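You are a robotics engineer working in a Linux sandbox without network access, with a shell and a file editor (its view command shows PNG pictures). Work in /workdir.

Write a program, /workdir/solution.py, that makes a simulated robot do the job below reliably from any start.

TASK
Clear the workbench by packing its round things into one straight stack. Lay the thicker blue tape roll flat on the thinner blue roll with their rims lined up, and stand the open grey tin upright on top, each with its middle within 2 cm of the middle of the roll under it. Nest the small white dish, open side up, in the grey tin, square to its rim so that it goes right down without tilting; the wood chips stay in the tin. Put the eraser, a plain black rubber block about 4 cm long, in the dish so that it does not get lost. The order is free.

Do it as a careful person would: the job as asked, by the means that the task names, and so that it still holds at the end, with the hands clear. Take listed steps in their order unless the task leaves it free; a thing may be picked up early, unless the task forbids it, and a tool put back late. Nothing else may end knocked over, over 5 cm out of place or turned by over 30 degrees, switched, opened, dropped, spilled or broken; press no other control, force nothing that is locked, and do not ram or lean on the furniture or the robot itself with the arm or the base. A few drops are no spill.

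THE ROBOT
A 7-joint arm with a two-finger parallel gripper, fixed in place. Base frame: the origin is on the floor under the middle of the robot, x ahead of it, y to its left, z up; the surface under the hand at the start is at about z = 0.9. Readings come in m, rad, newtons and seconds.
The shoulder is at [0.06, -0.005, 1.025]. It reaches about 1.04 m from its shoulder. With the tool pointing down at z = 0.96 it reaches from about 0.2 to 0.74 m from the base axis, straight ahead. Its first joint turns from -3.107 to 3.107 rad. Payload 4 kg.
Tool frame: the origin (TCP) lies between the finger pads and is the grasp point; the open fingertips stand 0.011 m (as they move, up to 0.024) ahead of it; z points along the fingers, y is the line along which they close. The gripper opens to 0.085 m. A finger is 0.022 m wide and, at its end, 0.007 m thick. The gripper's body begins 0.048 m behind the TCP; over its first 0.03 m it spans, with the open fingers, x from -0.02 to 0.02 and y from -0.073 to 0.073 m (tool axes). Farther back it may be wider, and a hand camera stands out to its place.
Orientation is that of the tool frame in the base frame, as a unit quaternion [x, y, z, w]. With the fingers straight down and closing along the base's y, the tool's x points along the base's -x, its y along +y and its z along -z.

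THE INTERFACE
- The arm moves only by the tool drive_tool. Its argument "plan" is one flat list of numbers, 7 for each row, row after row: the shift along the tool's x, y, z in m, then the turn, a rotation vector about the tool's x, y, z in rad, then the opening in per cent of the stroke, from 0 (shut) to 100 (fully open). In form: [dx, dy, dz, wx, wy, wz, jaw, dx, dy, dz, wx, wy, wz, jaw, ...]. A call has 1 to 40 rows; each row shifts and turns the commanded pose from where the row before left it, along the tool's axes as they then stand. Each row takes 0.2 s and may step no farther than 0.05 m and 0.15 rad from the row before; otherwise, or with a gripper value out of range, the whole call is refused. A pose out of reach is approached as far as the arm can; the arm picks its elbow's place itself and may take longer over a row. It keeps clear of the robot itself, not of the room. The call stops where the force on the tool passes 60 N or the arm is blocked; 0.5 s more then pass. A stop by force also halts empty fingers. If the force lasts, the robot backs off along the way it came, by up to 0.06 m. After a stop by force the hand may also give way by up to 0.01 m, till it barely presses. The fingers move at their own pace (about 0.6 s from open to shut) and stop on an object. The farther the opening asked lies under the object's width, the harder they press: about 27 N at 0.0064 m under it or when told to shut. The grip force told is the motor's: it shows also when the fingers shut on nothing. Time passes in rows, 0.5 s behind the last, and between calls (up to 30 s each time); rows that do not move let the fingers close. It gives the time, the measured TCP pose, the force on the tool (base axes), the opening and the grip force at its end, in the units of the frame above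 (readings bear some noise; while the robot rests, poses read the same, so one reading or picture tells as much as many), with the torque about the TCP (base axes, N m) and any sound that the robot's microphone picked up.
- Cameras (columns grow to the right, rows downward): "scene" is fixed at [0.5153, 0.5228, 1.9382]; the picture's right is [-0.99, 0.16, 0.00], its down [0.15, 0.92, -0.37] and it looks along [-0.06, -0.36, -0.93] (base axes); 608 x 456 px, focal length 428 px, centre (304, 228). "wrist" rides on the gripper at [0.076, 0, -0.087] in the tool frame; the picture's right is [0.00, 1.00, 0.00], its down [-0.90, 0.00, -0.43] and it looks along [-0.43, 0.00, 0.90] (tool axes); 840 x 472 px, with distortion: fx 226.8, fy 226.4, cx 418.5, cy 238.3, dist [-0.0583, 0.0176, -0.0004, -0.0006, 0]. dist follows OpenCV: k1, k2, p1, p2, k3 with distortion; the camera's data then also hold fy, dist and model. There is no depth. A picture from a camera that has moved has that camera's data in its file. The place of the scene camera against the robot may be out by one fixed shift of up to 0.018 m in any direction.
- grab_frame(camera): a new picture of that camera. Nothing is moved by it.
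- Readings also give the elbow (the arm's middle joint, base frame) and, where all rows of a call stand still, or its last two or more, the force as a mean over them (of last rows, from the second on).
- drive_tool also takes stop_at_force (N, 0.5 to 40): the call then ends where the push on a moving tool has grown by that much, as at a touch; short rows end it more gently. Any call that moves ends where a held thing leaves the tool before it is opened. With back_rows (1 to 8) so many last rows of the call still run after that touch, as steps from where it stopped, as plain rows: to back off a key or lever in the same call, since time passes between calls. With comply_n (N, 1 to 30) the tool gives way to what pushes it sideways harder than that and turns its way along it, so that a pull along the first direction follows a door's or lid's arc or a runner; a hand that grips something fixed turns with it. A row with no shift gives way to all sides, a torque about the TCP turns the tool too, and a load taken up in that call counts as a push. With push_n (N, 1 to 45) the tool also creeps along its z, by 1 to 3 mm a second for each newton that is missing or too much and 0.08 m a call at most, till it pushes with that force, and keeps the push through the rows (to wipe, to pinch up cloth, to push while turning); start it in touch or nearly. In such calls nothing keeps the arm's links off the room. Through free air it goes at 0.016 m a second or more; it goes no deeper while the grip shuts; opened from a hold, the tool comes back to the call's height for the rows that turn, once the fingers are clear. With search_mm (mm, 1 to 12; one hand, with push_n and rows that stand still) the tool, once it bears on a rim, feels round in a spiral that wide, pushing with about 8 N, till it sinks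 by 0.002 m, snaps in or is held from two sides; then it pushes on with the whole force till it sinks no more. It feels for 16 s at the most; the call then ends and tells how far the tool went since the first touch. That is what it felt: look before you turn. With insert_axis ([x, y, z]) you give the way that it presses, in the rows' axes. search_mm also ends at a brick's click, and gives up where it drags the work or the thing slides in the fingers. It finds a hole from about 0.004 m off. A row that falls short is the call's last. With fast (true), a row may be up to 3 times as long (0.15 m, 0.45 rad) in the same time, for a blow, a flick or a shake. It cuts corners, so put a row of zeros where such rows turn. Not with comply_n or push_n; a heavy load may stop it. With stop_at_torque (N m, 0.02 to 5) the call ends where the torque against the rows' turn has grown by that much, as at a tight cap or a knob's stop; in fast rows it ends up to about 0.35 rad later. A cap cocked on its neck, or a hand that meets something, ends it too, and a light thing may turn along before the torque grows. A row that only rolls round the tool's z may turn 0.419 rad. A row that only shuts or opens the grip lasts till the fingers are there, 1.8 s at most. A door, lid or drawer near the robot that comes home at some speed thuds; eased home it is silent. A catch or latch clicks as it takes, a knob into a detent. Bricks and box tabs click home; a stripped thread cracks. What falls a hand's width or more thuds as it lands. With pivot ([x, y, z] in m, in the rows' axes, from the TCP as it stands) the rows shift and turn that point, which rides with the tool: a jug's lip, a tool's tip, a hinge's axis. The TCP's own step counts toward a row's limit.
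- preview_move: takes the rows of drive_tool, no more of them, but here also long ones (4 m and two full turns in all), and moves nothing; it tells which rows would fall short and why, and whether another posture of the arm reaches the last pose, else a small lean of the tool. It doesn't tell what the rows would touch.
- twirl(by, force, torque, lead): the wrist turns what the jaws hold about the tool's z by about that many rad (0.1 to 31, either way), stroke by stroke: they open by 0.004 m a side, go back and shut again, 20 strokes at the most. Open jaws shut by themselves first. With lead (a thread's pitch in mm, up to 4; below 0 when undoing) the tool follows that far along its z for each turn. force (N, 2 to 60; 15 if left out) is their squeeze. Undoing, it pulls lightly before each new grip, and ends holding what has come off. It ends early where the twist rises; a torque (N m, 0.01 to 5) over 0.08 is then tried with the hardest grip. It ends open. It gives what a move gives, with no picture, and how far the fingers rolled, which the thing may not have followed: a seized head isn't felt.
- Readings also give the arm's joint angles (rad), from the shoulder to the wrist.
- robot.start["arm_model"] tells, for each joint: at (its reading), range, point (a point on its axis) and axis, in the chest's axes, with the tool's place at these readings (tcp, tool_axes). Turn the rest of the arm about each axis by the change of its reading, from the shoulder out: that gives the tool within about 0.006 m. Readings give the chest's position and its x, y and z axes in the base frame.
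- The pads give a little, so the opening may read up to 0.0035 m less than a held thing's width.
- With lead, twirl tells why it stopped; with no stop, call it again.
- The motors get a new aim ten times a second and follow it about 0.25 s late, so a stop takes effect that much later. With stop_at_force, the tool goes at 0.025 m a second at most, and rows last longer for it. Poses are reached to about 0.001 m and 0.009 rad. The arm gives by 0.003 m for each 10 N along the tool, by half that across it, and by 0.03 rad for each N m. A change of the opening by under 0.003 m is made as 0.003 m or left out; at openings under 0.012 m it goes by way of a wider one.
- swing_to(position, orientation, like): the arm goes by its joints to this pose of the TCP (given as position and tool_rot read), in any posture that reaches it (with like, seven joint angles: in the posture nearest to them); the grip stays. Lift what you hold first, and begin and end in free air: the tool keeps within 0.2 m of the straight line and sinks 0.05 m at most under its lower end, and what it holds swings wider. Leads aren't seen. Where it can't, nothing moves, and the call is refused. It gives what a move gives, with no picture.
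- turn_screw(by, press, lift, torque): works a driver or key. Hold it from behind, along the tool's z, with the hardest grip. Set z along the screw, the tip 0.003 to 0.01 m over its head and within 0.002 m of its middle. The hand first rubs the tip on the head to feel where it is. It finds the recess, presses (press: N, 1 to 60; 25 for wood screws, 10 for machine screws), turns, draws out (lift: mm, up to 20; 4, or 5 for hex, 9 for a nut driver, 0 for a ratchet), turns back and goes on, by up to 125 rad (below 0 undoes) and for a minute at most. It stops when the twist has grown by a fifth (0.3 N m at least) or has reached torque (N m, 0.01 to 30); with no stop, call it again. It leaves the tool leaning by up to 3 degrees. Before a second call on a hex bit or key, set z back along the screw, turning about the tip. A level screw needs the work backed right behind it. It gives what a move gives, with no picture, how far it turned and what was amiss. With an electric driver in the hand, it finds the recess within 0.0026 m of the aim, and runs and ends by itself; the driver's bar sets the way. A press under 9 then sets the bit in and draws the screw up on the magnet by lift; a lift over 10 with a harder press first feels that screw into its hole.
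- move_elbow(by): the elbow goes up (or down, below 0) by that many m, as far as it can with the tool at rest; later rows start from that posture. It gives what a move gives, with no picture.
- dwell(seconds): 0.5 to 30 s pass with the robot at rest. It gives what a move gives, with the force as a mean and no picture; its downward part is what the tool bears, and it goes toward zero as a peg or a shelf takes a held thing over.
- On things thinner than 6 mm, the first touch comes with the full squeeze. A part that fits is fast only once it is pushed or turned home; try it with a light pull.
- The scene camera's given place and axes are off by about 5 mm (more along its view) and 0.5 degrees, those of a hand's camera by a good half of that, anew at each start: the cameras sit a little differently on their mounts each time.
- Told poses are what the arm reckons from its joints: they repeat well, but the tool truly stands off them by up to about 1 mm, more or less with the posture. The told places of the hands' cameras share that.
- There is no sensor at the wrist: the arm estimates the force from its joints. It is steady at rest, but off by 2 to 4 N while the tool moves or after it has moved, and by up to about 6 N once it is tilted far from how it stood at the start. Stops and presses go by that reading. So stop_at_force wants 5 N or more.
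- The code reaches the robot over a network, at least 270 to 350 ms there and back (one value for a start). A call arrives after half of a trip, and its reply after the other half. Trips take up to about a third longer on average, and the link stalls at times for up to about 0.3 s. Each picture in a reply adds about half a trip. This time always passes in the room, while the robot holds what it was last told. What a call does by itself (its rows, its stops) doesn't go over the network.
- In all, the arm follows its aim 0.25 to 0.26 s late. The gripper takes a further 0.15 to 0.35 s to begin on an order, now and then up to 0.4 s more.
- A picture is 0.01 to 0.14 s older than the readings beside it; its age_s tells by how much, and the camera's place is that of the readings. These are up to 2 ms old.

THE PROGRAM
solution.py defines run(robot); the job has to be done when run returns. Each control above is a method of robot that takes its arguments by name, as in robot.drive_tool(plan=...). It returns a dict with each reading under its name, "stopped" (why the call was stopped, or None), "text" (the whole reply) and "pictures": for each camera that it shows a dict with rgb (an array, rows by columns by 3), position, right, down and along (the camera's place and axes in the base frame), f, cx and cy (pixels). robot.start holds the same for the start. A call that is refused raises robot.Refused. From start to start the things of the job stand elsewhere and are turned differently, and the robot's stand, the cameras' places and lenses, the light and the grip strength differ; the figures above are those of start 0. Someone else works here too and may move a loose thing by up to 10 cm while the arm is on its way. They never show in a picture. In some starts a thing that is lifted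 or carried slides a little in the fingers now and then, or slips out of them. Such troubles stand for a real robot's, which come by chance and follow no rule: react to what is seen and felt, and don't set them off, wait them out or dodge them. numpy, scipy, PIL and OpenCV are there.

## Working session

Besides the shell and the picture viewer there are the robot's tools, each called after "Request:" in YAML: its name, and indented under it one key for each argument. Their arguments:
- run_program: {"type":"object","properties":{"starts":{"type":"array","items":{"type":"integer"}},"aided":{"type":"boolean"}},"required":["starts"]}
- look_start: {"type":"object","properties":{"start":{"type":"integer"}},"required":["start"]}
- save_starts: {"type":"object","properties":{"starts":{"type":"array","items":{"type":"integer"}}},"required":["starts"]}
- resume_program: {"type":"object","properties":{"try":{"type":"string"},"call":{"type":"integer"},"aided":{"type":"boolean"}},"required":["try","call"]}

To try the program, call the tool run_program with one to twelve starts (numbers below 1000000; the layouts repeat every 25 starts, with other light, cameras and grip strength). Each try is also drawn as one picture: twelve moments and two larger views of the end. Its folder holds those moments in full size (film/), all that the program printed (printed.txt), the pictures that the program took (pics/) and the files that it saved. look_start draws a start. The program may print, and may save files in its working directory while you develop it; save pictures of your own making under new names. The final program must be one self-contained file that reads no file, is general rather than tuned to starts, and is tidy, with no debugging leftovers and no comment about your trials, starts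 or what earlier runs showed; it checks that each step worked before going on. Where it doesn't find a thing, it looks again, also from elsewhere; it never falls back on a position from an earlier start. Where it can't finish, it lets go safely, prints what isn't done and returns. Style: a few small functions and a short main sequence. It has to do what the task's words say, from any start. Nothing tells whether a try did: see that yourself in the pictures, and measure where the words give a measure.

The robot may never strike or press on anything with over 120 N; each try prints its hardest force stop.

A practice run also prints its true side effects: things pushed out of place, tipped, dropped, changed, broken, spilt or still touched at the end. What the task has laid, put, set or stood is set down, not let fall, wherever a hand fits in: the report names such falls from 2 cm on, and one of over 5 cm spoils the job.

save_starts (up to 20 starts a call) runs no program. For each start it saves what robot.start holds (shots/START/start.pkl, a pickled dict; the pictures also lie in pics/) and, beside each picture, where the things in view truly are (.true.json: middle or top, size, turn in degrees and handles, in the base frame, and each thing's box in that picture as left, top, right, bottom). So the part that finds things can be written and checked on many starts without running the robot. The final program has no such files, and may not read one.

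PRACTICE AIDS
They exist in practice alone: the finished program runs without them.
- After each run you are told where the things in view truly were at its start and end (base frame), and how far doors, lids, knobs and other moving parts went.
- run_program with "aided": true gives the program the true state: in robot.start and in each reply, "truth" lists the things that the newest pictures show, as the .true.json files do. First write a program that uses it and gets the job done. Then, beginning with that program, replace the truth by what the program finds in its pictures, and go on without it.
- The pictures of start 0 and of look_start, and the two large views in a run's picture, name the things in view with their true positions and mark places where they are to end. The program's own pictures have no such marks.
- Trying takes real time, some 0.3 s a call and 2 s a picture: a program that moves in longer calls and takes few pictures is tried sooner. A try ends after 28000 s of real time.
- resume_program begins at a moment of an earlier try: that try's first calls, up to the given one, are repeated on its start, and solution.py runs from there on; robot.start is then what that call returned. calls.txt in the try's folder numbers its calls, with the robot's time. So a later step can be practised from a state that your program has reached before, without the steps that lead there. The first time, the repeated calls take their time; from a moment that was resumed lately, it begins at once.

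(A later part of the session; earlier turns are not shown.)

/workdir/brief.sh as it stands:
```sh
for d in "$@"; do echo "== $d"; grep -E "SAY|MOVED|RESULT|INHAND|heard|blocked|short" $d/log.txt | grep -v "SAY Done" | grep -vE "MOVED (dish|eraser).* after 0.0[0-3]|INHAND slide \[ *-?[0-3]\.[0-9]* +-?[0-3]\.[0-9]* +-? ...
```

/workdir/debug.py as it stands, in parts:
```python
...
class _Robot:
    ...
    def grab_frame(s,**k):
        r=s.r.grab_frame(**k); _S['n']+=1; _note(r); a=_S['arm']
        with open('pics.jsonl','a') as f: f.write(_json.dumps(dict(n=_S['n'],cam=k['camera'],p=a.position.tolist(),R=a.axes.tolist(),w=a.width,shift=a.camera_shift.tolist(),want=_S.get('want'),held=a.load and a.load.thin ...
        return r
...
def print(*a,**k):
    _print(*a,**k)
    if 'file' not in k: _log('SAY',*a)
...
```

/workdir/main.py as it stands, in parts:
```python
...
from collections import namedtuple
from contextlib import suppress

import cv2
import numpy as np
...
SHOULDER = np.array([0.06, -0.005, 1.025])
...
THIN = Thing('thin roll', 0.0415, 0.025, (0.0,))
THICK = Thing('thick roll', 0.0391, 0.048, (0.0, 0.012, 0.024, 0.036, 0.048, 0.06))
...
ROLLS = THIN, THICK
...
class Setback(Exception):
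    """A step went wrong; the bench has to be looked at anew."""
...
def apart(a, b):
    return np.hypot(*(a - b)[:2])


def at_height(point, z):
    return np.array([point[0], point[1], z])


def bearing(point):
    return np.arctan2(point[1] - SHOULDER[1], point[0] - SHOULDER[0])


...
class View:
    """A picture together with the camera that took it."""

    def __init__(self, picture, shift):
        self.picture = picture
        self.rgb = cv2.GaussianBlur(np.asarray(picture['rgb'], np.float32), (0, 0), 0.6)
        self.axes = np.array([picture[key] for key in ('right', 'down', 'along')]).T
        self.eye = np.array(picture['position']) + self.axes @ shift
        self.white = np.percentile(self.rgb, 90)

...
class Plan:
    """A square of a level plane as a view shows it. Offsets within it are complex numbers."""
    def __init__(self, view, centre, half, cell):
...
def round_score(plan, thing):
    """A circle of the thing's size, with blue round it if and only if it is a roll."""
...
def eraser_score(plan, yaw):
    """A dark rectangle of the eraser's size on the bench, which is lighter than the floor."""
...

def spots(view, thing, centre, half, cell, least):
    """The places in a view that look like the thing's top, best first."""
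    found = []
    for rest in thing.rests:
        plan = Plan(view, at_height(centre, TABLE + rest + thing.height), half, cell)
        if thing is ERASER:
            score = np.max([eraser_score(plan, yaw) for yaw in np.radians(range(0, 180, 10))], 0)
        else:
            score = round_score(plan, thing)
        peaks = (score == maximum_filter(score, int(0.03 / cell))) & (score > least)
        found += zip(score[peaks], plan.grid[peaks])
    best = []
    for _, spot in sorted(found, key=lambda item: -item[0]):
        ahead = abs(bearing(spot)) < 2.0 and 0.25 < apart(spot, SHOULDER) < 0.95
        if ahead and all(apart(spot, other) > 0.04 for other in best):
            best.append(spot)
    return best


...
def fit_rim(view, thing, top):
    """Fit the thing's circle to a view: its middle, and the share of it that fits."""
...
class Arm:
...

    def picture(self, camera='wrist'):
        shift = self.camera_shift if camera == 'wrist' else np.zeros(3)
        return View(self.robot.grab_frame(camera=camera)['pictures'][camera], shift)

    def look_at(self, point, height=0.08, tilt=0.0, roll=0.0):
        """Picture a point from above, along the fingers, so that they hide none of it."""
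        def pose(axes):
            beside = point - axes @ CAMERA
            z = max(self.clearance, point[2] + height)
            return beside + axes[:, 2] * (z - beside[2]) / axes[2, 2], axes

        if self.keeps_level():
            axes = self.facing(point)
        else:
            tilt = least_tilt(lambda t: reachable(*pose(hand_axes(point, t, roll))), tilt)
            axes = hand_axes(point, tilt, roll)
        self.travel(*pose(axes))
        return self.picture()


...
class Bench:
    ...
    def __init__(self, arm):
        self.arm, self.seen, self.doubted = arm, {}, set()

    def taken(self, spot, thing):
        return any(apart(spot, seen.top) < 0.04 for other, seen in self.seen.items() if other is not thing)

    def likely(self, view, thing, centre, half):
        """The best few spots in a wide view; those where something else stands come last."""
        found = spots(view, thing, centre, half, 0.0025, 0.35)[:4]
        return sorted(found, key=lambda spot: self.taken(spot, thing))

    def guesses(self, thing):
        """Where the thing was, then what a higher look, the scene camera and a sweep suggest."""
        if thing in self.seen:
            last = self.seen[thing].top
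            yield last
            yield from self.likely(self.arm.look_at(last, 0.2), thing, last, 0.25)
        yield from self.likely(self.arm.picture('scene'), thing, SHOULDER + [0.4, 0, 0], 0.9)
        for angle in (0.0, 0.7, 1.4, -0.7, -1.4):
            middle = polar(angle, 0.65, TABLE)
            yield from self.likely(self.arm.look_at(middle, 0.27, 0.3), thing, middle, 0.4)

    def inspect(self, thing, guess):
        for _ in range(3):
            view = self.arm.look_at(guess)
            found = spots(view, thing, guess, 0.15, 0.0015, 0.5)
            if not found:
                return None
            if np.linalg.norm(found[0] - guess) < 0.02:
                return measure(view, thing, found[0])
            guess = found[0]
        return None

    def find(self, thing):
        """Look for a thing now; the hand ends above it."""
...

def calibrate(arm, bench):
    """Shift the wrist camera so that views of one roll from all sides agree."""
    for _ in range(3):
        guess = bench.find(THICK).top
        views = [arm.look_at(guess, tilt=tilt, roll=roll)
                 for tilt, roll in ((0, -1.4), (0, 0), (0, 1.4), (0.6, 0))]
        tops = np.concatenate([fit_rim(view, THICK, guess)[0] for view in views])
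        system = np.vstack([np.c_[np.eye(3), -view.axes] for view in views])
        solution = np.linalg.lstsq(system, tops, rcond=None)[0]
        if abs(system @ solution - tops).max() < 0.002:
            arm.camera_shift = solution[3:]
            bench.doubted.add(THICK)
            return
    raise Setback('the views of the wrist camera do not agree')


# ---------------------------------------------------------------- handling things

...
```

```bash
cd /workdir && python3 - <<'E'
s=open('main.py').read()
a=s.index("def calibrate(");b=s.index("# ---------------------------------------------------------------- handling")
s=s[:a]+'''def calibrate(arm, bench):
    """Shift the wrist camera so that views of the thick roll from all sides agree."""
    guess = bench.find(THICK).top
    views = [arm.look_at(guess, tilt=tilt, roll=roll) for tilt, roll in ((0, -1.4), (0, 0), (0, 1.4), (0.6, 0))]
    tops = np.concatenate([fit_rim(view, THICK, guess)[0] for view in views])
    system = np.vstack([np.c_[np.eye(3), -view.axes] for view in views])
    solution = np.linalg.lstsq(system, tops, rcond=None)[0]
    bench.doubted |= set(ROLLS)
    if abs(system @ solution - tops).max() > 0.002 or abs(solution[3:]).max() > 0.011:
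        bench.seen[THIN] = bench.seen.pop(THICK)  # it may be the other roll, so try the others first
        raise Setback('the views of the thick roll do not agree')
    arm.camera_shift = solution[3:]


'''+s[b:]
s=s.replace("""    views = [arm.look_at(guess, tilt=tilt, roll=roll) for tilt, roll in ((0, -1.4), (0, 0), (0, 1.4), (0.6, 0))]
""","""    views = [arm.look_at(guess, tilt=tilt, roll=roll)
             for tilt, roll in ((0, -1.4), (0, 0), (0, 1.4), (0.6, 0))]
""")
open('main.py','w').write(s)
E
cat main.py debug.py > solution.py; grep -v " mv " runs/028_start136/log.txt | grep -E "FOUND|SETTLE|LOOSE" | sed 's/  */ /g; s/\[ /[/g' | cut -c1-120 | head -24
```

```text
 18.5 FOUND thick roll [0.5097 -0.3426 0.9965] err [-1.3 -3.6 1.5] calls 7
 38.7 FOUND thin roll [0.2546 -0.7148 0.9245] err [-0.4 -0.8 -0. ] calls 3
 42.5 FOUND thick roll [0.5111 -0.3393 0.9952] err [0.1 -0.3 0.2] calls 2
 44.1 FOUND thick roll [0.5114 -0.3393 0.9956] err [0.4 -0.3 0.6] calls 2
 51.1 SETTLE -inf -
 58.2 FOUND thin roll [0.2547 -0.7154 0.9246] err [-0.3 -1.4 0.1] calls 3
 66.3 SETTLE 10.8 thick roll
 69.4 LOOSE thick roll [0.256, -0.719, 0.949] t0
 72.4 FOUND thick roll [0.256 -0.7199 0.9739] err [-0. -0.9 0.9] calls 3
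165.0 FOUND tin [0.0499 -0.5842 0.96 ] err [-0.1 -1.2 -0. ] chips 0.24 dark 0.00 calls 61
168.5 FOUND dish [0.2178 -0.4234 0.937 ] err [-0.2 -0.4 0.5] chips 0.00 dark 0.00 calls 3
175.2 FOUND eraser [0.7336 -0.1619 0.924 ] err [0.6 0.1 4. ] yaw err -0.3 calls 3
186.6 SETTLE -inf -
197.2 FOUND dish [0.2179 -0.4234 0.937 ] err [-0.1 -0.4 0.5] chips 0.00 dark 0.00 calls 3
208.2 SETTLE -0.5 eraser
212.3 LOOSE eraser [0.217, -0.424, 0.91] t0
215.6 FOUND dish [0.2176 -0.4234 0.937 ] err [-0.4 -0.4 0.5] chips 0.00 dark 0.17 calls 3
217.1 FOUND dish [0.2177 -0.4233 0.937 ] err [-0.3 -0.3 0.5] chips 0.00 dark 0.16 calls 2
227.0 SETTLE -inf -
235.1 FOUND tin [0.0501 -0.5841 0.96 ] err [0.1 -1.1 -0. ] chips 0.24 dark 0.01 calls 3
243.8 SETTLE 0.1 dish
247.7 LOOSE dish [0.051, -0.583, 0.942] t2
250.9 FOUND tin [0.0511 -0.5841 0.96 ] err [0.1 -0.1 -0. ] chips 0.00 dark 0.19 calls 3
261.4 SETTLE 0.6 - PRESS dish [0.052, -0.584, 0.942] t1 | tin [0.052, -0.584, 0.93] t0
```

Request:
run_program:
  starts: [124]
  aided: true

```text
start 124: the program ran to its end; ended at 243 s after 127 calls; force stops 0; side effects: none; picture: runs/029_start124/film.png
truly, at the start (base frame, m): blue masking tape roll middle [0.516, 0.405, 0.971], turned -45.0 degrees; masking tape middle [0.831, 0.273, 0.912], turned -123.0 degrees; scrap tin middle [0.729, -0.135, 0.93], turned -43.0 degrees; white oil dish middle [0.589, 0.073, 0.918], turned 68.0 degrees; black eraser middle [0.338, 0.627, 0.914], turned -39.0 degrees; fret spacing card middle [0.46, 0.246, 0.902], turned -107.0 degrees; mahogany offcut middle [0.263, 0.317, 0.933], turned -90.0 degrees; blue pencil middle [0.416, 0.356, 0.906], turned -117.0 degrees; inner handscrew handle middle [0.416, 0.425, 0.927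], turned to -0.0 degrees (shut 0.0, open 360.0); wooden handscrew clamp middle [0.473, 0.422, 0.925], turned -108.0 degrees; outer handscrew handle middle [0.588, 0.369, 0.926], turned to -0.0 degrees (shut 0.0, open 360.0); handscrew jaw middle [0.525, 0.421, 0.925], turned to -0.0 degrees (shut -12.0, open 38.0); blue bar clamp middle [0.495, -0.014, 0.734], turned -45.0 degrees; spiral notepad middle [0.371, 0.464, 0.905], turned -111.0 degrees
truly, at the end (base frame, m): blue masking tape roll middle [0.834, 0.274, 0.949], turned -63.0 degrees; masking tape middle [0.831, 0.273, 0.912], turned -123.0 degrees; scrap tin middle [0.835, 0.269, 1.003], turned -11.0 degrees; white oil dish middle [0.835, 0.27, 1.018], turned 85.0 degrees; black eraser middle [0.834, 0.269, 1.01], turned -155.0 degrees; fret spacing card middle [0.46, 0.246, 0.902], turned -107.0 degrees; outer handscrew handle middle [0.588, 0.369, 0.926], turned to -0.0 degrees (shut 0.0, open 360.0); blue pencil middle [0.416, 0.356, 0.906], turned -117.0 degrees; mahogany offcut middle [0.263, 0.317, 0.933], turned -90.0 degrees; wooden handscrew clamp middle [0.473, 0.422, 0.925], turned -108.0 degrees; handscrew jaw middle [0.525, 0.421, 0.925], turned to -0.0 degrees (shut -12.0, open 38.0); inner handscrew handle middle [0.416, 0.425, 0.927], turned to 0.0 degrees (shut 0.0, open 360.0); spiral notepad middle [0.371, 0.464, 0.905], turned -111.0 degrees
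truly, parts that move: inner handscrew handle turns from 0 (shut) to 360 (open) degrees: -0 at the start, -0 to -0 on the way, 0 at the end; outer handscrew handle turns from 0 (shut) to 360 (open) degrees: -0 at the start, -0 to -0 on the way, -0 at the end; handscrew jaw turns from -12 (shut) to 38 (open) degrees: -0 at the start, -0 to -0 on the way, -0 at the end
Setback: the views of the thick roll do not agree
Done.
```

```bash
cd /workdir && awk '$1>72 && $1<166' runs/028_start136/log.txt | sed 's/  */ /g; s/\[ /[/g; s/F \[[^]]*\]//; s/w 0.*//' | cut -c1-100 | paste - - ; ls runs/028_start136/pics | grep scene.png; grep -h "FOUND" runs/02[0-9]*/log.txt | awk '$NF>12 {print $3,$4,$NF}' | sed 's/\[.* / /' | sort | uniq -c | sort -k2 | awk '{printf "%s %s %s; ", $2,$NF,"x"$1}'
```

```text
 72.4 mv 38 [0.2324 -0.6354 1.0524]  	 72.4 fit thick roll moved [-0.2 -0.1 1.9] err [-0. -0.9 0.9] share 1.00
 72.4 FOUND thick roll [0.256 -0.7199 0.9739] err [-0. -0.9 0.9] calls 3	 76.5 mv 41 [0.1921 -0.3613 1.0381]  
 79.7 mv 43 [0.4349 -0.2208 1.1095]  	 84.4 mv 45 [0.2545 -0.6168 1.1109]  
 86.3 mv 47 [0.2361 -0.6283 1.0384]  	 86.3 fit tin moved [0.5 -2.7 6.6] err [206. -122.2 6.6] share 0.47
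 88.1 mv 49 [0.2325 -0.6557 1.0373]  	 90.4 mv 51 [0.2299 -0.6254 1.0372]  
 90.4 fit tin moved [2. -0.9 4.3] err [202.5 -121.9 4.3] share 0.51	 97.0 mv 53 [0.5463 -0.0053 1.1708]  
100.7 mv 55 [0.6638 -0.2221 1.0415]  	104.5 mv 57 [0.6832 0.0595 1.0407]  
107.4 mv 59 [0.6338 -0.1777 1.1137]  	111.2 mv 61 [0.3259 0.0118 1.042 ]  
114.9 mv 63 [0.4311 0.3091 1.1716]  	118.3 mv 65 [0.5601 0.2085 1.042 ]  
121.8 mv 67 [0.3247 0.192 1.0404]  	124.1 mv 69 [0.2804 0.2942 1.1142]  
127.0 mv 71 [0.143 0.4742 1.1725]  	129.6 mv 73 [0.0869 0.3 1.0425]  
132.3 mv 75 [0.1115 0.3516 1.1137]  	135.5 mv 77 [0.4181 0.3624 1.1125]  
138.0 mv 79 [0.2502 0.3305 1.1128]  	143.8 mv 81 [0.4328 -0.3177 1.1716]  
147.4 mv 83 [0.2157 -0.3462 1.0419]  	150.4 mv 85 [0.2742 -0.5826 1.1153]  
152.0 mv 87 [0.2498 -0.6078 1.1148]  	153.9 mv 89 [0.2359 -0.6276 1.0427]  
153.9 fit tin moved [2.7 -1.9 6. ] err [203.9 -122.1 6. ] share 0.53	155.7 mv 91 [0.2233 -0.6705 1.042 ]  
157.5 mv 93 [0.2222 -0.6349 1.0427]  	157.5 fit tin moved [-1.5 -2.8 6.4] err [200.7 -123.1 6.4] share 0.55
160.1 mv 95 [0.2908 -0.5152 1.1155]  	162.5 mv 97 [0.1434 -0.485 1.1687]  
165.0 mv 99 [0.0522 -0.5081 1.0391]  	165.0 fit tin moved [-0.5 -1.1 4.8] err [0. -1.2 4.8] share 0.71
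165.0 FOUND tin [0.0499 -0.5842 0.96 ] err [-0.1 -1.2 -0. ] chips 0.24 dark 0.00 calls 61	
000_scene.png
003_scene.png
022_scene.png
051_scene.png
124_scene.png
127_scene.png
dish 13 x3; dish 15 x1; dish 21 x1; eraser 17 x1; thick 13 x1; tin 13 x1; tin 15 x7; tin 17 x3; tin 19 x1; tin 21 x1; tin 61 x1; 
```

```bash
cd /workdir && cat > ev2.py <<'E'
import glob,json,sys,numpy as np,main as m
from PIL import Image
from scipy.ndimage import maximum_filter
def load(p):
    d=json.load(open(p[:-4]+'.json')); d['rgb']=np.array(Image.open(p).convert('RGB')); return m.View(d,np.zeros(3))
TH={t.name:t for t in (m.THIN,m.THICK,m.TIN,m.DISH,m.ERASER)}
N={'thick roll':'blue masking tape roll','thin roll':'masking tape','tin':'scrap tin','dish':'white oil dish','eraser':'black eraser'}
def scored(view,thing):
    found=[]
    for rest in thing.rests:
        plan=m.Plan(view,m.at_height(m.SHOULDER+[0.4,0,0],m.TABLE+rest+thing.height),0.9,0.0025)
        score=np.max([m.eraser_score(plan,y) for y in np.radians(range(0,180,10))],0) if thing is m.ERASER else m.round_score(plan,thing)
        pk=(score==maximum_filter(score,12))&(score>0.35)
        found+=zip(score[pk],plan.grid[pk])
    return found
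def rank(found,c):
    best=[]
    for s,p in sorted(found,key=lambda i:-i[0]):
        if abs(m.bearing(p))<2 and 0.25<m.apart(p,m.SHOULDER)<0.95 and all(m.apart(p,o)>0.04 for _,o in best): best.append((s,p))
    for i,(s,p) in enumerate(best):
        if m.apart(p,c)<0.05: return i,round(float(s),2)
    return '-',0
for d in sys.argv[1:]:
    recs=[json.loads(l) for l in open(d+'/pics.jsonl')]
    sc=[r for r in recs if r['cam']=='scene']; files=sorted(glob.glob(d+'/pics/*_scene.png'))
    v0=load(files[0]); out=[]
    for r,f in zip(sc,files[1:]):
        th=TH[r['want']]
        if th is m.ERASER and len(sys.argv)>14: continue
        c=np.array(recs[-1]['truth'][r['want']]['centre'] if r['want'] not in r['truth'] else r['truth'][r['want']]['centre'])
        a,b=scored(load(f),th),scored(v0,th)
        out.append('%s %s/%s/%s'%(r['want'][:5],rank(a,c)[0],rank(b,c)[0],rank(a+b,c)[0]))
    print(d[5:],' | '.join(out),flush=True)
E
(python3 ev2.py runs/026* > /tmp/a.txt &) ; timeout 550 python3 ev2.py runs/028_start1{25,26,27,28,29,30,31,32,33,36,37}; sleep 15; cat /tmp/a.txt
```

```text
028_start125 thick 1/1/1 | thin  1/1/1 | tin -/3/3 | dish 0/0/0 | erase 0/0/0
028_start126 thick 1/1/1 | thin  0/0/0 | tin 0/0/0 | dish 0/0/0 | erase 0/0/0
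028_start127 thick -/1/1 | thin  0/0/0 | tin 0/0/0 | dish -/0/0 | erase 0/0/0
028_start128 thick 1/1/1 | thin  0/0/0 | tin 0/3/3 | dish 0/1/1 | erase 0/0/0
028_start129 thick 1/1/1 | thin  0/0/0 | tin -/4/4 | dish 0/1/1 | erase 1/2/3
028_start130 thick 1/1/1 | thin  0/0/0 | tin -/3/3 | dish 0/0/0 | erase 0/0/0
028_start131 thick 1/1/1 | thin  0/0/0 | tin 1/3/3 | dish 0/0/0 | erase 0/0/0
028_start132 thick 1/1/1 | thin  0/0/0 | tin 0/2/2 | dish 0/0/0 | erase 0/0/0
028_start133 thick 1/1/1 | thin  0/0/0 | tin 0/0/0 | dish 0/0/0 | erase 0/0/0
028_start136 thick 1/1/1 | thin  0/0/0 | tin -/2/2 | dish 0/1/1 | erase 0/0/0
028_start137 thick 1/1/1 | thin  0/0/0 | tin 0/0/0 | dish 0/0/0 | erase 0/0/0
026_start112 thick 1/1/1 | thin  0/0/0 | tin 0/0/0 | dish 0/0/0 | erase 0/0/0
026_start113 thick 1/0/0 | thin  0/0/0 | tin 0/2/2 | dish 0/0/0 | erase 0/0/0
026_start114 thick 1/1/1 | thin  0/0/0 | tin 0/0/0 | dish 0/2/2 | erase 0/0/0
026_start115 thick 1/1/1 | thin  0/0/0 | tin -/0/0 | dish 0/1/1 | erase 1/1/2
026_start116 thick 1/1/1 | thin  0/0/0 | tin 0/0/0 | dish 0/1/1 | erase 0/0/0
026_start117 thick 1/1/1 | thin  0/0/0 | tin 0/0/0 | dish 0/0/0 | erase 2/0/2
026_start118 thick 1/1/1 | thin  0/0/0 | tin -/1/1 | dish 1/0/0 | erase 1/1/1
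026_start119 thick 1/1/1 | thin  0/0/0 | tin 0/0/0 | dish -/1/1 | erase 0/0/0
026_start120 thick 1/1/1 | thin  0/0/0 | tin -/3/3 | dish 0/2/2 | erase 1/0/1
026_start121 thick 1/1/1 | thin  0/0/0 | tin 0/3/3 | dish 0/0/0 | erase 0/0/0 | erase 0/-/0
026_start122 thick 1/1/1 | thin  0/0/0 | tin -/3/3 | dish 0/0/0 | erase 1/0/1
026_start123 thick 1/1/1 | thin  0/0/0 | tin -/2/2 | dish 0/0/0 | erase 0/0/0
```

```bash
cd /workdir && python3 - <<'E'
s=open('main.py').read()
def rep(a,b):
    global s
    assert s.count(a)==1,a
    s=s.replace(a,b)
rep("from contextlib import suppress\n","from contextlib import suppress\nfrom itertools import product\n")
rep('''    def __init__(self, picture, shift):
''','''    def __init__(self, picture, shift=(0.0, 0.0, 0.0)):
''')
rep('''def spots(view, thing, centre, half, cell, least):
    """The places in a view that look like the thing's top, best first."""
    found = []
    for rest in thing.rests:
''','''def spots(views, thing, centre, half, cell, least):
    """The places in these views that look like the thing's top, best first."""
    found = []
    for view, rest in product(views, thing.rests):
''')
rep('''    def picture(self, camera='wrist'):
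        shift = self.camera_shift if camera == 'wrist' else np.zeros(3)
        return View(self.robot.grab_frame(camera=camera)['pictures'][camera], shift)
''','''    def picture(self, camera):
        return self.robot.grab_frame(camera=camera)['pictures'][camera]
''')
rep('''        return self.picture()
''','''        return View(self.picture('wrist'), self.camera_shift)
''')
rep('''        self.arm, self.seen, self.doubted = arm, {}, set()
''','''        self.arm, self.seen, self.doubted = arm, {}, set()
        self.overview = View(arm.robot.start['pictures']['scene'])  # shows what the arm hides later
''')
rep('''    def likely(self, view, thing, centre, half):
        """The best few spots in a wide view; those where something else stands come last."""
        found = spots(view, thing, centre, half, 0.0025, 0.35)[:4]
''','''    def likely(self, thing, centre, half, *views):
        """The best few spots in wide views; those where something else stands come last."""
        found = spots(views, thing, centre, half, 0.0025, 0.35)[:3 * len(views)]
''')
rep('''self.likely(self.arm.look_at(last, 0.2), thing, last, 0.25)''','''self.likely(thing, last, 0.25, self.arm.look_at(last, 0.2))''')
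rep('''        yield from self.likely(self.arm.picture('scene'), thing, SHOULDER + [0.4, 0, 0], 0.9)
''','''        scene = View(self.arm.picture('scene'))
        yield from self.likely(thing, SHOULDER + [0.4, 0, 0], 0.9, scene, self.overview)
''')
rep('''self.likely(self.arm.look_at(middle, 0.27, 0.3), thing, middle, 0.4)''','''self.likely(thing, middle, 0.4, self.arm.look_at(middle, 0.27, 0.3))''')
rep("found = spots(view, thing, guess, 0.15","found = spots([view], thing, guess, 0.15")
open('main.py','w').write(s)
E
cat main.py debug.py > solution.py; python3 -c "import solution"; grep -h "END cpu" runs/028*/log.txt | cut -c1-20 | tr '\n' ' '
```

```text
786.2 END cpu 14 thi 233.4 END cpu 6 thic 213.7 END cpu 5 thic 247.1 END cpu 6 thic 219.4 END cpu 5 thic 240.4 END cpu 6 thic 225.2 END cpu 5 thic 229.4 END cpu 5 thic 220.1 END cpu 5 thic 210.9 END cpu 5 thic 316.9 END cpu 7 thic 223.7 END cpu 5 thic 
```

Request:
run_program:
  starts: [138,139,140,141,142,143,145,161]
  aided: true

```text
start 138: the program ran to its end; ended at 1448 s after 799 calls; force stops 0; side effects: oil dish tipped; picture: runs/030_start138/film.png
truly, at the start (base frame, m): blue masking tape roll middle [0.516, 0.405, 0.971], turned -45.0 degrees; masking tape middle [0.827, 0.178, 0.912], turned 92.0 degrees; scrap tin middle [0.798, 0.013, 0.93], turned -134.0 degrees; white oil dish middle [0.56, 0.064, 0.918], turned -27.0 degrees; black eraser middle [0.339, 0.627, 0.914], turned -39.0 degrees; mahogany offcut middle [0.263, 0.317, 0.933], turned -90.0 degrees; loose ebony fretboard middle [0.304, 0.518, 0.912], turned -132.0 degrees; guitar neck middle [0.076, 0.551, 0.976], turned 63.0 degrees; green bench mat middle [0.282, 0.519, 0.901], turned -45.0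 degrees; inner handscrew handle middle [0.416, 0.425, 0.927], turned to -0.0 degrees (shut 0.0, open 360.0); spiral notepad middle [0.371, 0.464, 0.905], turned -111.0 degrees; blue pencil middle [0.417, 0.356, 0.906], turned -117.0 degrees; small glue bottle middle [0.282, 0.555, 0.911], turned -133.0 degrees; wooden handscrew clamp middle [0.473, 0.422, 0.925], turned -108.0 degrees; fret spacing card middle [0.46, 0.246, 0.902], turned -107.0 degrees; try square middle [0.373, 0.597, 0.911], turned -28.0 degrees
truly, at the end (base frame, m): blue masking tape roll middle [0.832, 0.181, 0.949], turned -76.0 degrees; masking tape middle [0.827, 0.178, 0.912], turned 92.0 degrees; scrap tin middle [0.798, 0.013, 0.93], turned -134.0 degrees; white oil dish middle [0.55, 0.111, 0.93], turned 6.0 degrees
truly, parts that move: inner handscrew handle turns from 0 (shut) to 360 (open) degrees: -0 at the start, -0 to -0 on the way, 0 at the end; outer handscrew handle turns from 0 (shut) to 360 (open) degrees: -0 at the start, -0 to -0 on the way, -0 at the end; handscrew jaw turns from -12 (shut) to 38 (open) degrees: -0 at the start, -0 to -0 on the way, -0 at the end; blue bar clamp pad slides from 0 (shut) to 25 (open) mm: -0 at the start, -0 to -0 on the way, -0 at the end; blue bar clamp jaw slides from 0 (shut) to 420 (open) mm: 0 at the start, 0 to 0 on the way, 0 at the end; blue bar clamp handle turns from 0 (shut) to 360 (open) degrees: -0 at the start, -0 to -0 on the way, -0 at the end; vice jaw slides from 0 (shut) to 130 (open) mm: 14 at the start, 14 to 14 on the way, 14 at the end; vice screw turns from 0 (shut) to 360 (open) degrees: 0 at the start, 0 to 0 on the way, 0 at the end
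Setback: the dish slipped out of the fingers
Setback: cannot find the dish
Setback: cannot find the dish
Setback: cannot find the dish
Setback: cannot find the dish
Setback: cannot find the dish
Setback: cannot find the dish
Setback: cannot find the dish
Setback: cannot find the dish
Setback: cannot find the dish
Setback: cannot find the dish
Setback: cannot find the dish
Setback: cannot find the dish
Not done: dish to tin, tin to thick roll.

start 139: the program ran to its end; ended at 286 s after 149 calls; force stops 0; side effects: none; picture: runs/030_start139/film.png
truly, at the start (base frame, m): blue masking tape roll middle [0.48, 0.37, 0.971], turned -45.0 degrees; masking tape middle [0.782, 0.077, 0.912], turned 38.0 degrees; scrap tin middle [0.657, -0.111, 0.93], turned -121.0 degrees; white oil dish middle [0.521, 0.05, 0.918], turned -170.0 degrees; black eraser middle [0.303, 0.592, 0.914], turned -39.0 degrees; mahogany offcut middle [0.228, 0.282, 0.933], turned -90.0 degrees; blue pencil middle [0.381, 0.32, 0.906], turned -117.0 degrees; inner handscrew handle middle [0.38, 0.39, 0.927], turned to -0.0 degrees (shut 0.0, open 360.0); fret spacing card middle [0.425, 0.211, 0.902], turned -107.0 degrees; wooden handscrew clamp middle [0.438, 0.387, 0.925], turned -108.0 degrees; spiral notepad middle [0.336, 0.429, 0.905], turned -111.0 degrees; loose ebony fretboard middle [0.268, 0.483, 0.912], turned -132.0 degrees; handscrew jaw middle [0.49, 0.386, 0.925], turned to -0.0 degrees (shut -12.0, open 38.0); green bench mat middle [0.247, 0.483, 0.901], turned -45.0 degrees; outer handscrew handle middle [0.553, 0.333, 0.926], turned to -0.0 degrees (shut 0.0, open 360.0); small glue bottle middle [0.246, 0.52, 0.911], turned -133.0 degrees
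truly, at the end (base frame, m): blue masking tape roll middle [0.782, 0.076, 0.949], turned -77.0 degrees; masking tape middle [0.782, 0.077, 0.912], turned 38.0 degrees; scrap tin middle [0.783, 0.069, 1.003], turned -103.0 degrees; white oil dish middle [0.783, 0.068, 1.015], turned 180.0 degrees; black eraser middle [0.784, 0.066, 1.007], turned -175.0 degrees; fret spacing card middle [0.425, 0.211, 0.902], turned -107.0 degrees; outer handscrew handle middle [0.553, 0.333, 0.926], turned to -0.0 degrees (shut 0.0, open 360.0); blue pencil middle [0.381, 0.32, 0.906], turned -117.0 degrees; handscrew jaw middle [0.49, 0.386, 0.925], turned to -0.0 degrees (shut -12.0, open 38.0); wooden handscrew clamp middle [0.438, 0.387, 0.925], turned -108.0 degrees
truly, parts that move: inner handscrew handle turns from 0 (shut) to 360 (open) degrees: -0 at the start, -0 to -0 on the way, 0 at the end; handscrew jaw turns from -12 (shut) to 38 (open) degrees: -0 at the start, -0 to -0 on the way, -0 at the end; outer handscrew handle turns from 0 (shut) to 360 (open) degrees: -0 at the start, -0 to -0 on the way, -0 at the end
Setback: the dish slipped out of the fingers
Setback: the dish slipped out of the fingers
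Done.

start 140: the program ran to its end; ended at 226 s after 119 calls; force stops 0; side effects: none; picture: runs/030_start140/film.png
truly, at the start (base frame, m): blue masking tape roll middle [0.445, 0.405, 0.971], turned -45.0 degrees; masking tape middle [0.682, 0.099, 0.912], turned 50.0 degrees; scrap tin middle [0.517, 0.015, 0.93], turned -174.0 degrees; white oil dish middle [0.458, 0.125, 0.918], turned -142.0 degrees; black eraser middle [0.268, 0.627, 0.914], turned -39.0 degrees; wood chip middle [0.519, -0.003, 0.908], turned -166.0 degrees; wood chip middle [0.517, 0.015, 0.908], turned -170.0 degrees; wood chip middle [0.515, 0.033, 0.908], turned -174.0 degrees; fret spacing card middle [0.389, 0.246, 0.902], turned -107.0 degrees; blue bar clamp pad middle [0.485, -0.074, 0.747], slid to -0.0 (shut 0.0, open 0.025); blue bar clamp middle [0.425, -0.014, 0.734], turned -45.0 degrees; blue bar clamp jaw middle [0.513, -0.102, 0.734], slid to 0.0 (shut 0.0, open 0.42)
truly, at the end (base frame, m): blue masking tape roll middle [0.682, 0.1, 0.949], turned -77.0 degrees; masking tape middle [0.682, 0.099, 0.912], turned 50.0 degrees; scrap tin middle [0.683, 0.096, 1.003], turned -167.0 degrees; white oil dish middle [0.684, 0.095, 1.015], turned -142.0 degrees; black eraser middle [0.683, 0.096, 1.006], turned -161.0 degrees; fret spacing card middle [0.389, 0.246, 0.902], turned -107.0 degrees; outer handscrew handle middle [0.518, 0.369, 0.926], turned to -0.0 degrees (shut 0.0, open 360.0); blue pencil middle [0.346, 0.356, 0.906], turned -117.0 degrees; handscrew jaw middle [0.455, 0.421, 0.925], turned to -0.0 degrees (shut -12.0, open 38.0)
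truly, parts that move: blue bar clamp pad slides from 0 (shut) to 25 (open) mm: -0 at the start, -0 to -0 on the way, -0 at the end; blue bar clamp jaw slides from 0 (shut) to 420 (open) mm: 0 at the start, 0 to 0 on the way, 0 at the end; outer handscrew handle turns from 0 (shut) to 360 (open) degrees: -0 at the start, -0 to -0 on the way, -0 at the end; handscrew jaw turns from -12 (shut) to 38 (open) degrees: -0 at the start, -0 to -0 on the way, -0 at the end; blue bar clamp handle turns from 0 (shut) to 360 (open) degrees: -0 at the start, -0 to -0 on the way, -0 at the end; inner handscrew handle turns from 0 (shut) to 360 (open) degrees: -0 at the start, -0 to -0 on the way, 0 at the end; grey bar clamp handle turns from 0 (shut) to 360 (open) degrees: 0 at the start, 0 to 0 on the way, 0 at the end; grey bar clamp jaw slides from 0 (shut) to 420 (open) mm: 0 at the start, 0 to 0 on the way, 0 at the end
Done.

start 141: the program ran to its end; ended at 222 s after 117 calls; force stops 0; side effects: none; picture: runs/030_start141/film.png
truly, at the start (base frame, m): blue masking tape roll middle [0.48, 0.37, 0.971], turned -45.0 degrees; masking tape middle [0.73, 0.263, 0.912], turned -58.0 degrees; scrap tin middle [0.749, 0.011, 0.93], turned 78.0 degrees; white oil dish middle [0.651, 0.1, 0.918], turned 156.0 degrees; black eraser middle [0.303, 0.592, 0.914], turned -39.0 degrees; fret spacing card middle [0.425, 0.211, 0.902], turned -107.0 degrees
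truly, at the end (base frame, m): blue masking tape roll middle [0.731, 0.264, 0.949], turned -61.0 degrees; masking tape middle [0.73, 0.263, 0.912], turned -58.0 degrees; scrap tin middle [0.731, 0.259, 1.003], turned 101.0 degrees; white oil dish middle [0.731, 0.259, 1.014], turned 178.0 degrees; black eraser middle [0.73, 0.259, 1.006], turned -147.0 degrees; fret spacing card middle [0.425, 0.211, 0.902], turned -107.0 degrees; outer handscrew handle middle [0.553, 0.333, 0.926], turned to -0.0 degrees (shut 0.0, open 360.0); blue pencil middle [0.381, 0.32, 0.906], turned -117.0 degrees; wooden handscrew clamp middle [0.438, 0.387, 0.925], turned -108.0 degrees; handscrew jaw middle [0.49, 0.386, 0.925], turned to -0.0 degrees (shut -12.0, open 38.0); inner handscrew handle middle [0.38, 0.39, 0.927], turned to 0.0 degrees (shut 0.0, open 360.0); mahogany offcut middle [0.228, 0.282, 0.933], turned -90.0 degrees; spiral notepad middle [0.336, 0.429, 0.905], turned -111.0 degrees
truly, parts that move: outer handscrew handle turns from 0 (shut) to 360 (open) degrees: -0 at the start, -0 to -0 on the way, -0 at the end; handscrew jaw turns from -12 (shut) to 38 (open) degrees: -0 at the start, -0 to -0 on the way, -0 at the end; inner handscrew handle turns from 0 (shut) to 360 (open) degrees: -0 at the start, -0 to -0 on the way, 0 at the end
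Done.

start 142: the program ran to its end; ended at 222 s after 119 calls; force stops 0; side effects: none; picture: runs/030_start142/film.png
truly, at the start (base frame, m): blue masking tape roll middle [0.48, 0.441, 0.971], turned -45.0 degrees; masking tape middle [0.79, 0.283, 0.912], turned 149.0 degrees; scrap tin middle [0.79, -0.046, 0.93], turned 123.0 degrees; white oil dish middle [0.657, 0.212, 0.918], turned -52.0 degrees; black eraser middle [0.303, 0.663, 0.914], turned -39.0 degrees; fret spacing card middle [0.425, 0.281, 0.902], turned -107.0 degrees; blue bar clamp pad middle [0.521, -0.039, 0.747], slid to -0.0 (shut 0.0, open 0.025); blue bar clamp middle [0.46, 0.022, 0.734], turned -45.0 degrees
truly, at the end (base frame, m): blue masking tape roll middle [0.793, 0.286, 0.949], turned -66.0 degrees; masking tape middle [0.791, 0.284, 0.912], turned 149.0 degrees; scrap tin middle [0.794, 0.281, 1.003], turned 149.0 degrees; white oil dish middle [0.794, 0.281, 1.014], turned -57.0 degrees; black eraser middle [0.795, 0.282, 1.006], turned -164.0 degrees; fret spacing card middle [0.425, 0.281, 0.902], turned -107.0 degrees; outer handscrew handle middle [0.553, 0.404, 0.926], turned to -0.0 degrees (shut 0.0, open 360.0); blue pencil middle [0.381, 0.391, 0.906], turned -117.0 degrees; wooden handscrew clamp middle [0.438, 0.458, 0.925], turned -108.0 degrees; handscrew jaw middle [0.49, 0.456, 0.925], turned to -0.0 degrees (shut -12.0, open 38.0); mahogany offcut middle [0.228, 0.352, 0.933], turned -90.0 degrees; inner handscrew handle middle [0.38, 0.461, 0.927], turned to 0.0 degrees (shut 0.0, open 360.0)
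truly, parts that move: blue bar clamp pad slides from 0 (shut) to 25 (open) mm: -0 at the start, -0 to -0 on the way, -0 at the end; outer handscrew handle turns from 0 (shut) to 360 (open) degrees: -0 at the start, -0 to -0 on the way, -0 at the end; handscrew jaw turns from -12 (shut) to 38 (open) degrees: -0 at the start, -0 to -0 on the way, -0 at the end; inner handscrew handle turns from 0 (shut) to 360 (open) degrees: -0 at the start, -0 to -0 on the way, 0 at the end
Done.

start 143: the program ran to its end; ended at 230 s after 119 calls; force stops 0; side effects: none; picture: runs/030_start143/film.png
truly, at the start (base frame, m): blue masking tape roll middle [0.601, 0.222, 0.971], turned -90.0 degrees; masking tape middle [0.729, -0.201, 0.912], turned -83.0 degrees; scrap tin middle [0.586, -0.229, 0.93], turned 159.0 degrees; white oil dish middle [0.374, -0.031, 0.918], turned 109.0 degrees; black eraser middle [0.633, 0.504, 0.914], turned -84.0 degrees; mahogany offcut middle [0.36, 0.338, 0.933], turned -135.0 degrees; fret spacing card middle [0.449, 0.148, 0.902], turned -152.0 degrees; blue pencil middle [0.496, 0.257, 0.906], turned -162.0 degrees; inner handscrew handle middle [0.545, 0.307, 0.927], turned to -0.0 degrees (shut 0.0, open 360.0); wooden handscrew clamp middle [0.583, 0.264, 0.925], turned -153.0 degrees; spiral notepad middle [0.541, 0.365, 0.905], turned -156.0 degrees; loose ebony fretboard middle [0.531, 0.452, 0.912], turned -177.0 degrees; green bench mat middle [0.517, 0.467, 0.901], turned -90.0 degrees; handscrew jaw middle [0.619, 0.226, 0.925], turned to -0.0 degrees (shut -12.0, open 38.0); outer handscrew handle middle [0.627, 0.144, 0.926], turned to -0.0 degrees (shut 0.0, open 360.0); small glue bottle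 middle [0.542, 0.493, 0.911], turned -178.0 degrees
truly, at the end (base frame, m): blue masking tape roll middle [0.731, -0.202, 0.949], turned -125.0 degrees; masking tape middle [0.729, -0.201, 0.912], turned -83.0 degrees; scrap tin middle [0.729, -0.209, 1.003], turned 166.0 degrees; white oil dish middle [0.729, -0.208, 1.014], turned 89.0 degrees; black eraser middle [0.728, -0.208, 1.006], turned 155.0 degrees; fret spacing card middle [0.449, 0.148, 0.902], turned -152.0 degrees; outer handscrew handle middle [0.627, 0.144, 0.926], turned to -0.0 degrees (shut 0.0, open 360.0)
truly, parts that move: inner handscrew handle turns from 0 (shut) to 360 (open) degrees: -0 at the start, -0 to -0 on the way, -0 at the end; handscrew jaw turns from -12 (shut) to 38 (open) degrees: -0 at the start, -0 to -0 on the way, -0 at the end; outer handscrew handle turns from 0 (shut) to 360 (open) degrees: -0 at the start, -0 to -0 on the way, -0 at the end
Done.

start 145: the program ran to its end; ended at 204 s after 110 calls; force stops 0; side effects: none; picture: runs/030_start145/film.png
truly, at the start (base frame, m): blue masking tape roll middle [0.48, 0.37, 0.971], turned -45.0 degrees; masking tape middle [0.733, 0.008, 0.912], turned 14.0 degrees; scrap tin middle [0.62, -0.115, 0.93], turned -43.0 degrees; white oil dish middle [0.588, 0.139, 0.918], turned -126.0 degrees; black eraser middle [0.303, 0.592, 0.914], turned -39.0 degrees; mahogany offcut middle [0.228, 0.281, 0.933], turned -90.0 degrees; loose ebony fretboard middle [0.268, 0.483, 0.912], turned -132.0 degrees; green bench mat middle [0.247, 0.483, 0.901], turned -45.0 degrees; inner handscrew handle middle [0.38, 0.39, 0.927], turned to -0.0 degrees (shut 0.0, open 360.0); guitar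 neck middle [0.041, 0.516, 0.976], turned 63.0 degrees; spiral notepad middle [0.336, 0.428, 0.905], turned -111.0 degrees; blue pencil middle [0.381, 0.32, 0.906], turned -117.0 degrees; small glue bottle middle [0.246, 0.52, 0.911], turned -133.0 degrees; wooden handscrew clamp middle [0.438, 0.387, 0.925], turned -108.0 degrees; fret spacing card middle [0.425, 0.21, 0.902], turned -107.0 degrees; try square middle [0.338, 0.561, 0.911], turned -28.0 degrees
truly, at the end (base frame, m): blue masking tape roll middle [0.733, 0.008, 0.949], turned -80.0 degrees; masking tape middle [0.733, 0.008, 0.912], turned 14.0 degrees; scrap tin middle [0.733, 0.0, 1.003], turned -29.0 degrees; white oil dish middle [0.733, -0.001, 1.015], turned -132.0 degrees; black eraser middle [0.732, -0.001, 1.006], turned -171.0 degrees; fret spacing card middle [0.425, 0.21, 0.902], turned -107.0 degrees; outer handscrew handle middle [0.553, 0.333, 0.926], turned to -0.0 degrees (shut 0.0, open 360.0)
truly, parts that move: inner handscrew handle turns from 0 (shut) to 360 (open) degrees: -0 at the start, -0 to -0 on the way, -0 at the end; handscrew jaw turns from -12 (shut) to 38 (open) degrees: -0 at the start, -0 to -0 on the way, -0 at the end; outer handscrew handle turns from 0 (shut) to 360 (open) degrees: -0 at the start, -0 to -0 on the way, -0 at the end
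Setback: stopped in row 1: the held thing left the tool; the commanded pose is now the measured one
Done.

start 161: the program ran to its end; ended at 228 s after 117 calls; force stops 0; side effects: none; picture: runs/030_start161/film.png
truly, at the start (base frame, m): blue masking tape roll middle [0.511, -0.339, 0.971], turned -135.0 degrees; masking tape middle [0.255, -0.714, 0.912], turned 27.0 degrees; scrap tin middle [0.05, -0.583, 0.93], turned 15.0 degrees; white oil dish middle [0.218, -0.423, 0.918], turned -86.0 degrees; black eraser middle [0.733, -0.162, 0.914], turned -129.0 degrees; mahogany offcut middle [0.423, -0.087, 0.933], turned -180.0 degrees; blue pencil middle [0.462, -0.24, 0.906], turned 153.0 degrees; inner handscrew handle middle [0.531, -0.239, 0.927], turned to -0.0 degrees (shut 0.0, open 360.0); fret spacing card middle [0.352, -0.283, 0.902], turned 163.0 degrees; spiral notepad middle [0.57, -0.195, 0.905], turned 159.0 degrees; loose ebony fretboard middle [0.624, -0.127, 0.912], turned 138.0 degrees; wooden handscrew clamp middle [0.528, -0.296, 0.925], turned 162.0 degrees; green bench mat middle [0.625, -0.106, 0.901], turned -135.0 degrees; small glue bottle middle [0.661, -0.105, 0.911], turned 137.0 degrees; guitar neck middle [0.658, 0.101, 0.976], turned -27.0 degrees; handscrew jaw middle [0.527, -0.349, 0.925], turned to -0.0 degrees (shut -12.0, open 38.0)
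truly, at the end (base frame, m): blue masking tape roll middle [0.254, -0.715, 0.949], turned -170.0 degrees; masking tape middle [0.255, -0.714, 0.912], turned 27.0 degrees; scrap tin middle [0.248, -0.716, 1.003], turned 31.0 degrees; white oil dish middle [0.248, -0.716, 1.015], turned -98.0 degrees; black eraser middle [0.247, -0.715, 1.006], turned 99.0 degrees; fret spacing card middle [0.352, -0.283, 0.902], turned 163.0 degrees; outer handscrew handle middle [0.475, -0.412, 0.926], turned to -0.0 degrees (shut 0.0, open 360.0)
truly, parts that move: inner handscrew handle turns from 0 (shut) to 360 (open) degrees: -0 at the start, -0 to -0 on the way, 0 at the end; handscrew jaw turns from -12 (shut) to 38 (open) degrees: -0 at the start, -0 to -0 on the way, -0 at the end; outer handscrew handle turns from 0 (shut) to 360 (open) degrees: -0 at the start, -0 to -0 on the way, -0 at the end; blue bar clamp pad slides from 0 (shut) to 25 (open) mm: -0 at the start, -0 to -0 on the way, -0 at the end; blue bar clamp handle turns from 0 (shut) to 360 (open) degrees: -0 at the start, -0 to -0 on the way, -0 at the end; blue bar clamp jaw slides from 0 (shut) to 420 (open) mm: 0 at the start, 0 to 0 on the way, 0 at the end; grey bar clamp handle turns from 0 (shut) to 360 (open) degrees: 0 at the start, 0 to 0 on the way, 0 at the end; grey bar clamp jaw slides from 0 (shut) to 420 (open) mm: 0 at the start, 0 to 0 on the way, 0 at the end
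Done.
```

```bash
cd /workdir && for s in 138 139 145; do echo == $s; grep -B7 -A2 -m2 -E "slipped|SAY Setback: stopped" runs/030_start$s/log.txt | grep -vE "fit|PICK " | sed 's/  */ /g; s/\[ /[/g; s/j \[[^]]*\]//' | cut -c1-150; done; tail -2 runs/030_start138/log.txt | cut -c1-300; bash brief.sh runs/030_start1{39,45}
```

```text
== 138
149.4 mv 78 G [0.5587 0.0645 0.9569] F [0.0, 0.8, 0.8] w 0.085  
151.7 mv 79 G [0.5593 0.064 0.9365] F [-0.3, 0.4, 1.0] w 0.085  
151.7 SETTLE -inf -
153.2 mv 80 [0.5595 0.0641 0.9372] F [-0.5, -0.2, 1.5] w 0.0737  
154.6 mv 81 [0.559 0.0646 0.9626] F [0.8, -0.6, -2.2] w 0.0737  
154.6 PICKED tool tilt 19 w 0.0737 dish [0.56, 0.065, 0.944] t0
156.5 mv 82 [0.5586 0.0641 1.0399] F [0.1, -0.3, -0.5] w 0.0605  stopped in row 4: the held thing left the tool; the commande 
156.5 SAY Setback: the dish slipped out of the fingers
158.4 mv 83 [0.5054 0.0562 1.1996] F [-1.5, -1.1, -0.5] w 0.0605  
160.0 swing [0.4 0.1 0.3 1.1 -0. 2. 0.1] None
== 139
147.4 mv 74 G [0.5205 0.0484 0.9579] F [2.4, 3.7, 0.8] w 0.0852  
149.7 mv 75 G [0.521 0.0483 0.9375] F [2.7, 0.8, -0.9] w 0.0852  
149.7 SETTLE -inf -
151.2 mv 76 [0.5208 0.0486 0.9379] F [2.7, 0.6, -1.2] w 0.0724  
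152.7 mv 77 [0.521 0.0485 0.9625] F [2.2, 3.2, -1.3] w 0.0724  
152.7 PICKED tool tilt 0 w 0.0724 dish [0.521, 0.049, 0.943] t0
154.3 mv 78 [0.5215 0.0492 1.0412] F [1.8, 3.0, -1.6] w 0.0601  stopped in row 4: the held thing left the tool; the commande 
154.3 SAY Setback: the dish slipped out of the fingers
155.9 mv 79 [0.5065 0.0476 1.1995] F [4.0, 2.3, -1.7] w 0.0601  
157.6 swing [0.4 0.1 0.3 1.1 -0. 2. 0.1] None
--
173.7 mv 88 G [0.5245 0.0646 0.9579] F [3.9, 3.1, 1.4] w 0.0852  
175.9 mv 89 G [0.5248 0.0647 0.9376] F [1.9, 0.9, 0.6] w 0.0848  
175.9 SETTLE -inf -
178.4 mv 90 [0.5251 0.0644 0.9379] F [0.4, 2.0, 1.3] w 0.0732  
179.8 mv 91 [0.5248 0.0639 0.9614] F [2.0, 2.7, -1.5] w 0.0732  
179.8 PICKED tool tilt 0 w 0.0732 dish [0.525, 0.064, 0.942] t0
181.8 mv 92 [0.5254 0.0637 1.0399] F [2.0, 1.6, -0.2] w 0.0601  stopped in row 4: the held thing left the tool; the commande [('heard', 'thud')]
181.8 SAY Setback: the dish slipped out of the fingers
183.7 mv 93 [0.5046 0.0601 1.1998] F [3.5, 1.2, -0.4] w 0.0601  
185.3 swing [0.3 0.1 0.3 1.1 -0. 2. 0.1] None
== 145
154.9 FOUND tin [0.6188 -0.1164 0.96 ] err [-1.2 -1.4 -0. ] chips 0.00 dark 0.19 calls 3
157.5 mv 85 [0.6239 -0.1232 1.0393] F [-0.4, -0.3, 0.0] w 0.0672  
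160.5 mv 86 G [0.6237 -0.1234 0.9977] F [1.3, 1.3, 1.5] w 0.0672  
163.8 mv 87 G [0.6237 -0.1245 0.9772] F [0.2, -1.7, 0.6] w 0.0744  stopped in row 11: the force on the tool changed by as much 
163.8 SETTLE -1.1 - PRESS dish [0.621, -0.115, 0.942] t2 | tin [0.621, -0.115, 0.93] t0
164.7 mv 88 [0.6233 -0.1239 0.9799] F [0.0, -1.2, 0.0] w 0.0672  stopped in row 1: the held thing left the tool; the commande 
164.7 SAY Setback: stopped in row 1: the held thing left the tool; the commanded pose is now the measured one
166.4 mv 89 [0.6234 -0.1238 1.0401] F [0.2, -1.9, -1.1] w 0.0672  
168.7 mv 90 [0.4998 -0.0984 1.2001] F [1.2, 1.4, -0.7] w 0.0672  
1448.2 END cpu 29 thick roll [0.832, 0.181, 0.949] t0 | thin roll [0.827, 0.178, 0.912] t0 | tin [0.798, 0.013, 0.93] t0 | dish [0.55, 0.111, 0.93] t73 | eraser [0.551, 0.105, 0.924] t78
1448.2 RESULT thick roll [ 5.  3. 37.] t0 tin [ -34. -168.  -19.] t0 dish [-248.   98.    0.] t73 eraser [ 1. -6. -6.] t78
== runs/030_start139
154.3 SAY Setback: the dish slipped out of the fingers
181.8 mv 92 [0.5254 0.0637 1.0399] F [2.0, 1.6, -0.2] w 0.0601 j [0.3 0.4 0.3 1.4 -0.1 1.4 0.1] stopped in row 4: the held thing left the tool; the commande [('heard', 't
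181.8 SAY Setback: the dish slipped out of the fingers
286.0 RESULT thick roll [0. -1. 37.] t0 tin [1. -7. 54.] t0 dish [0. -1. 12.] t4 eraser [1. -2. -8.] t4
== runs/030_start145
164.7 SAY Setback: stopped in row 1: the held thing left the tool; the commanded pose is now the measured one
204.1 RESULT thick roll [0. 0. 37.] t0 tin [0. -8. 54.] t0 dish [0. -1. 12.] t2 eraser [-1. 0. -9.] t2
```

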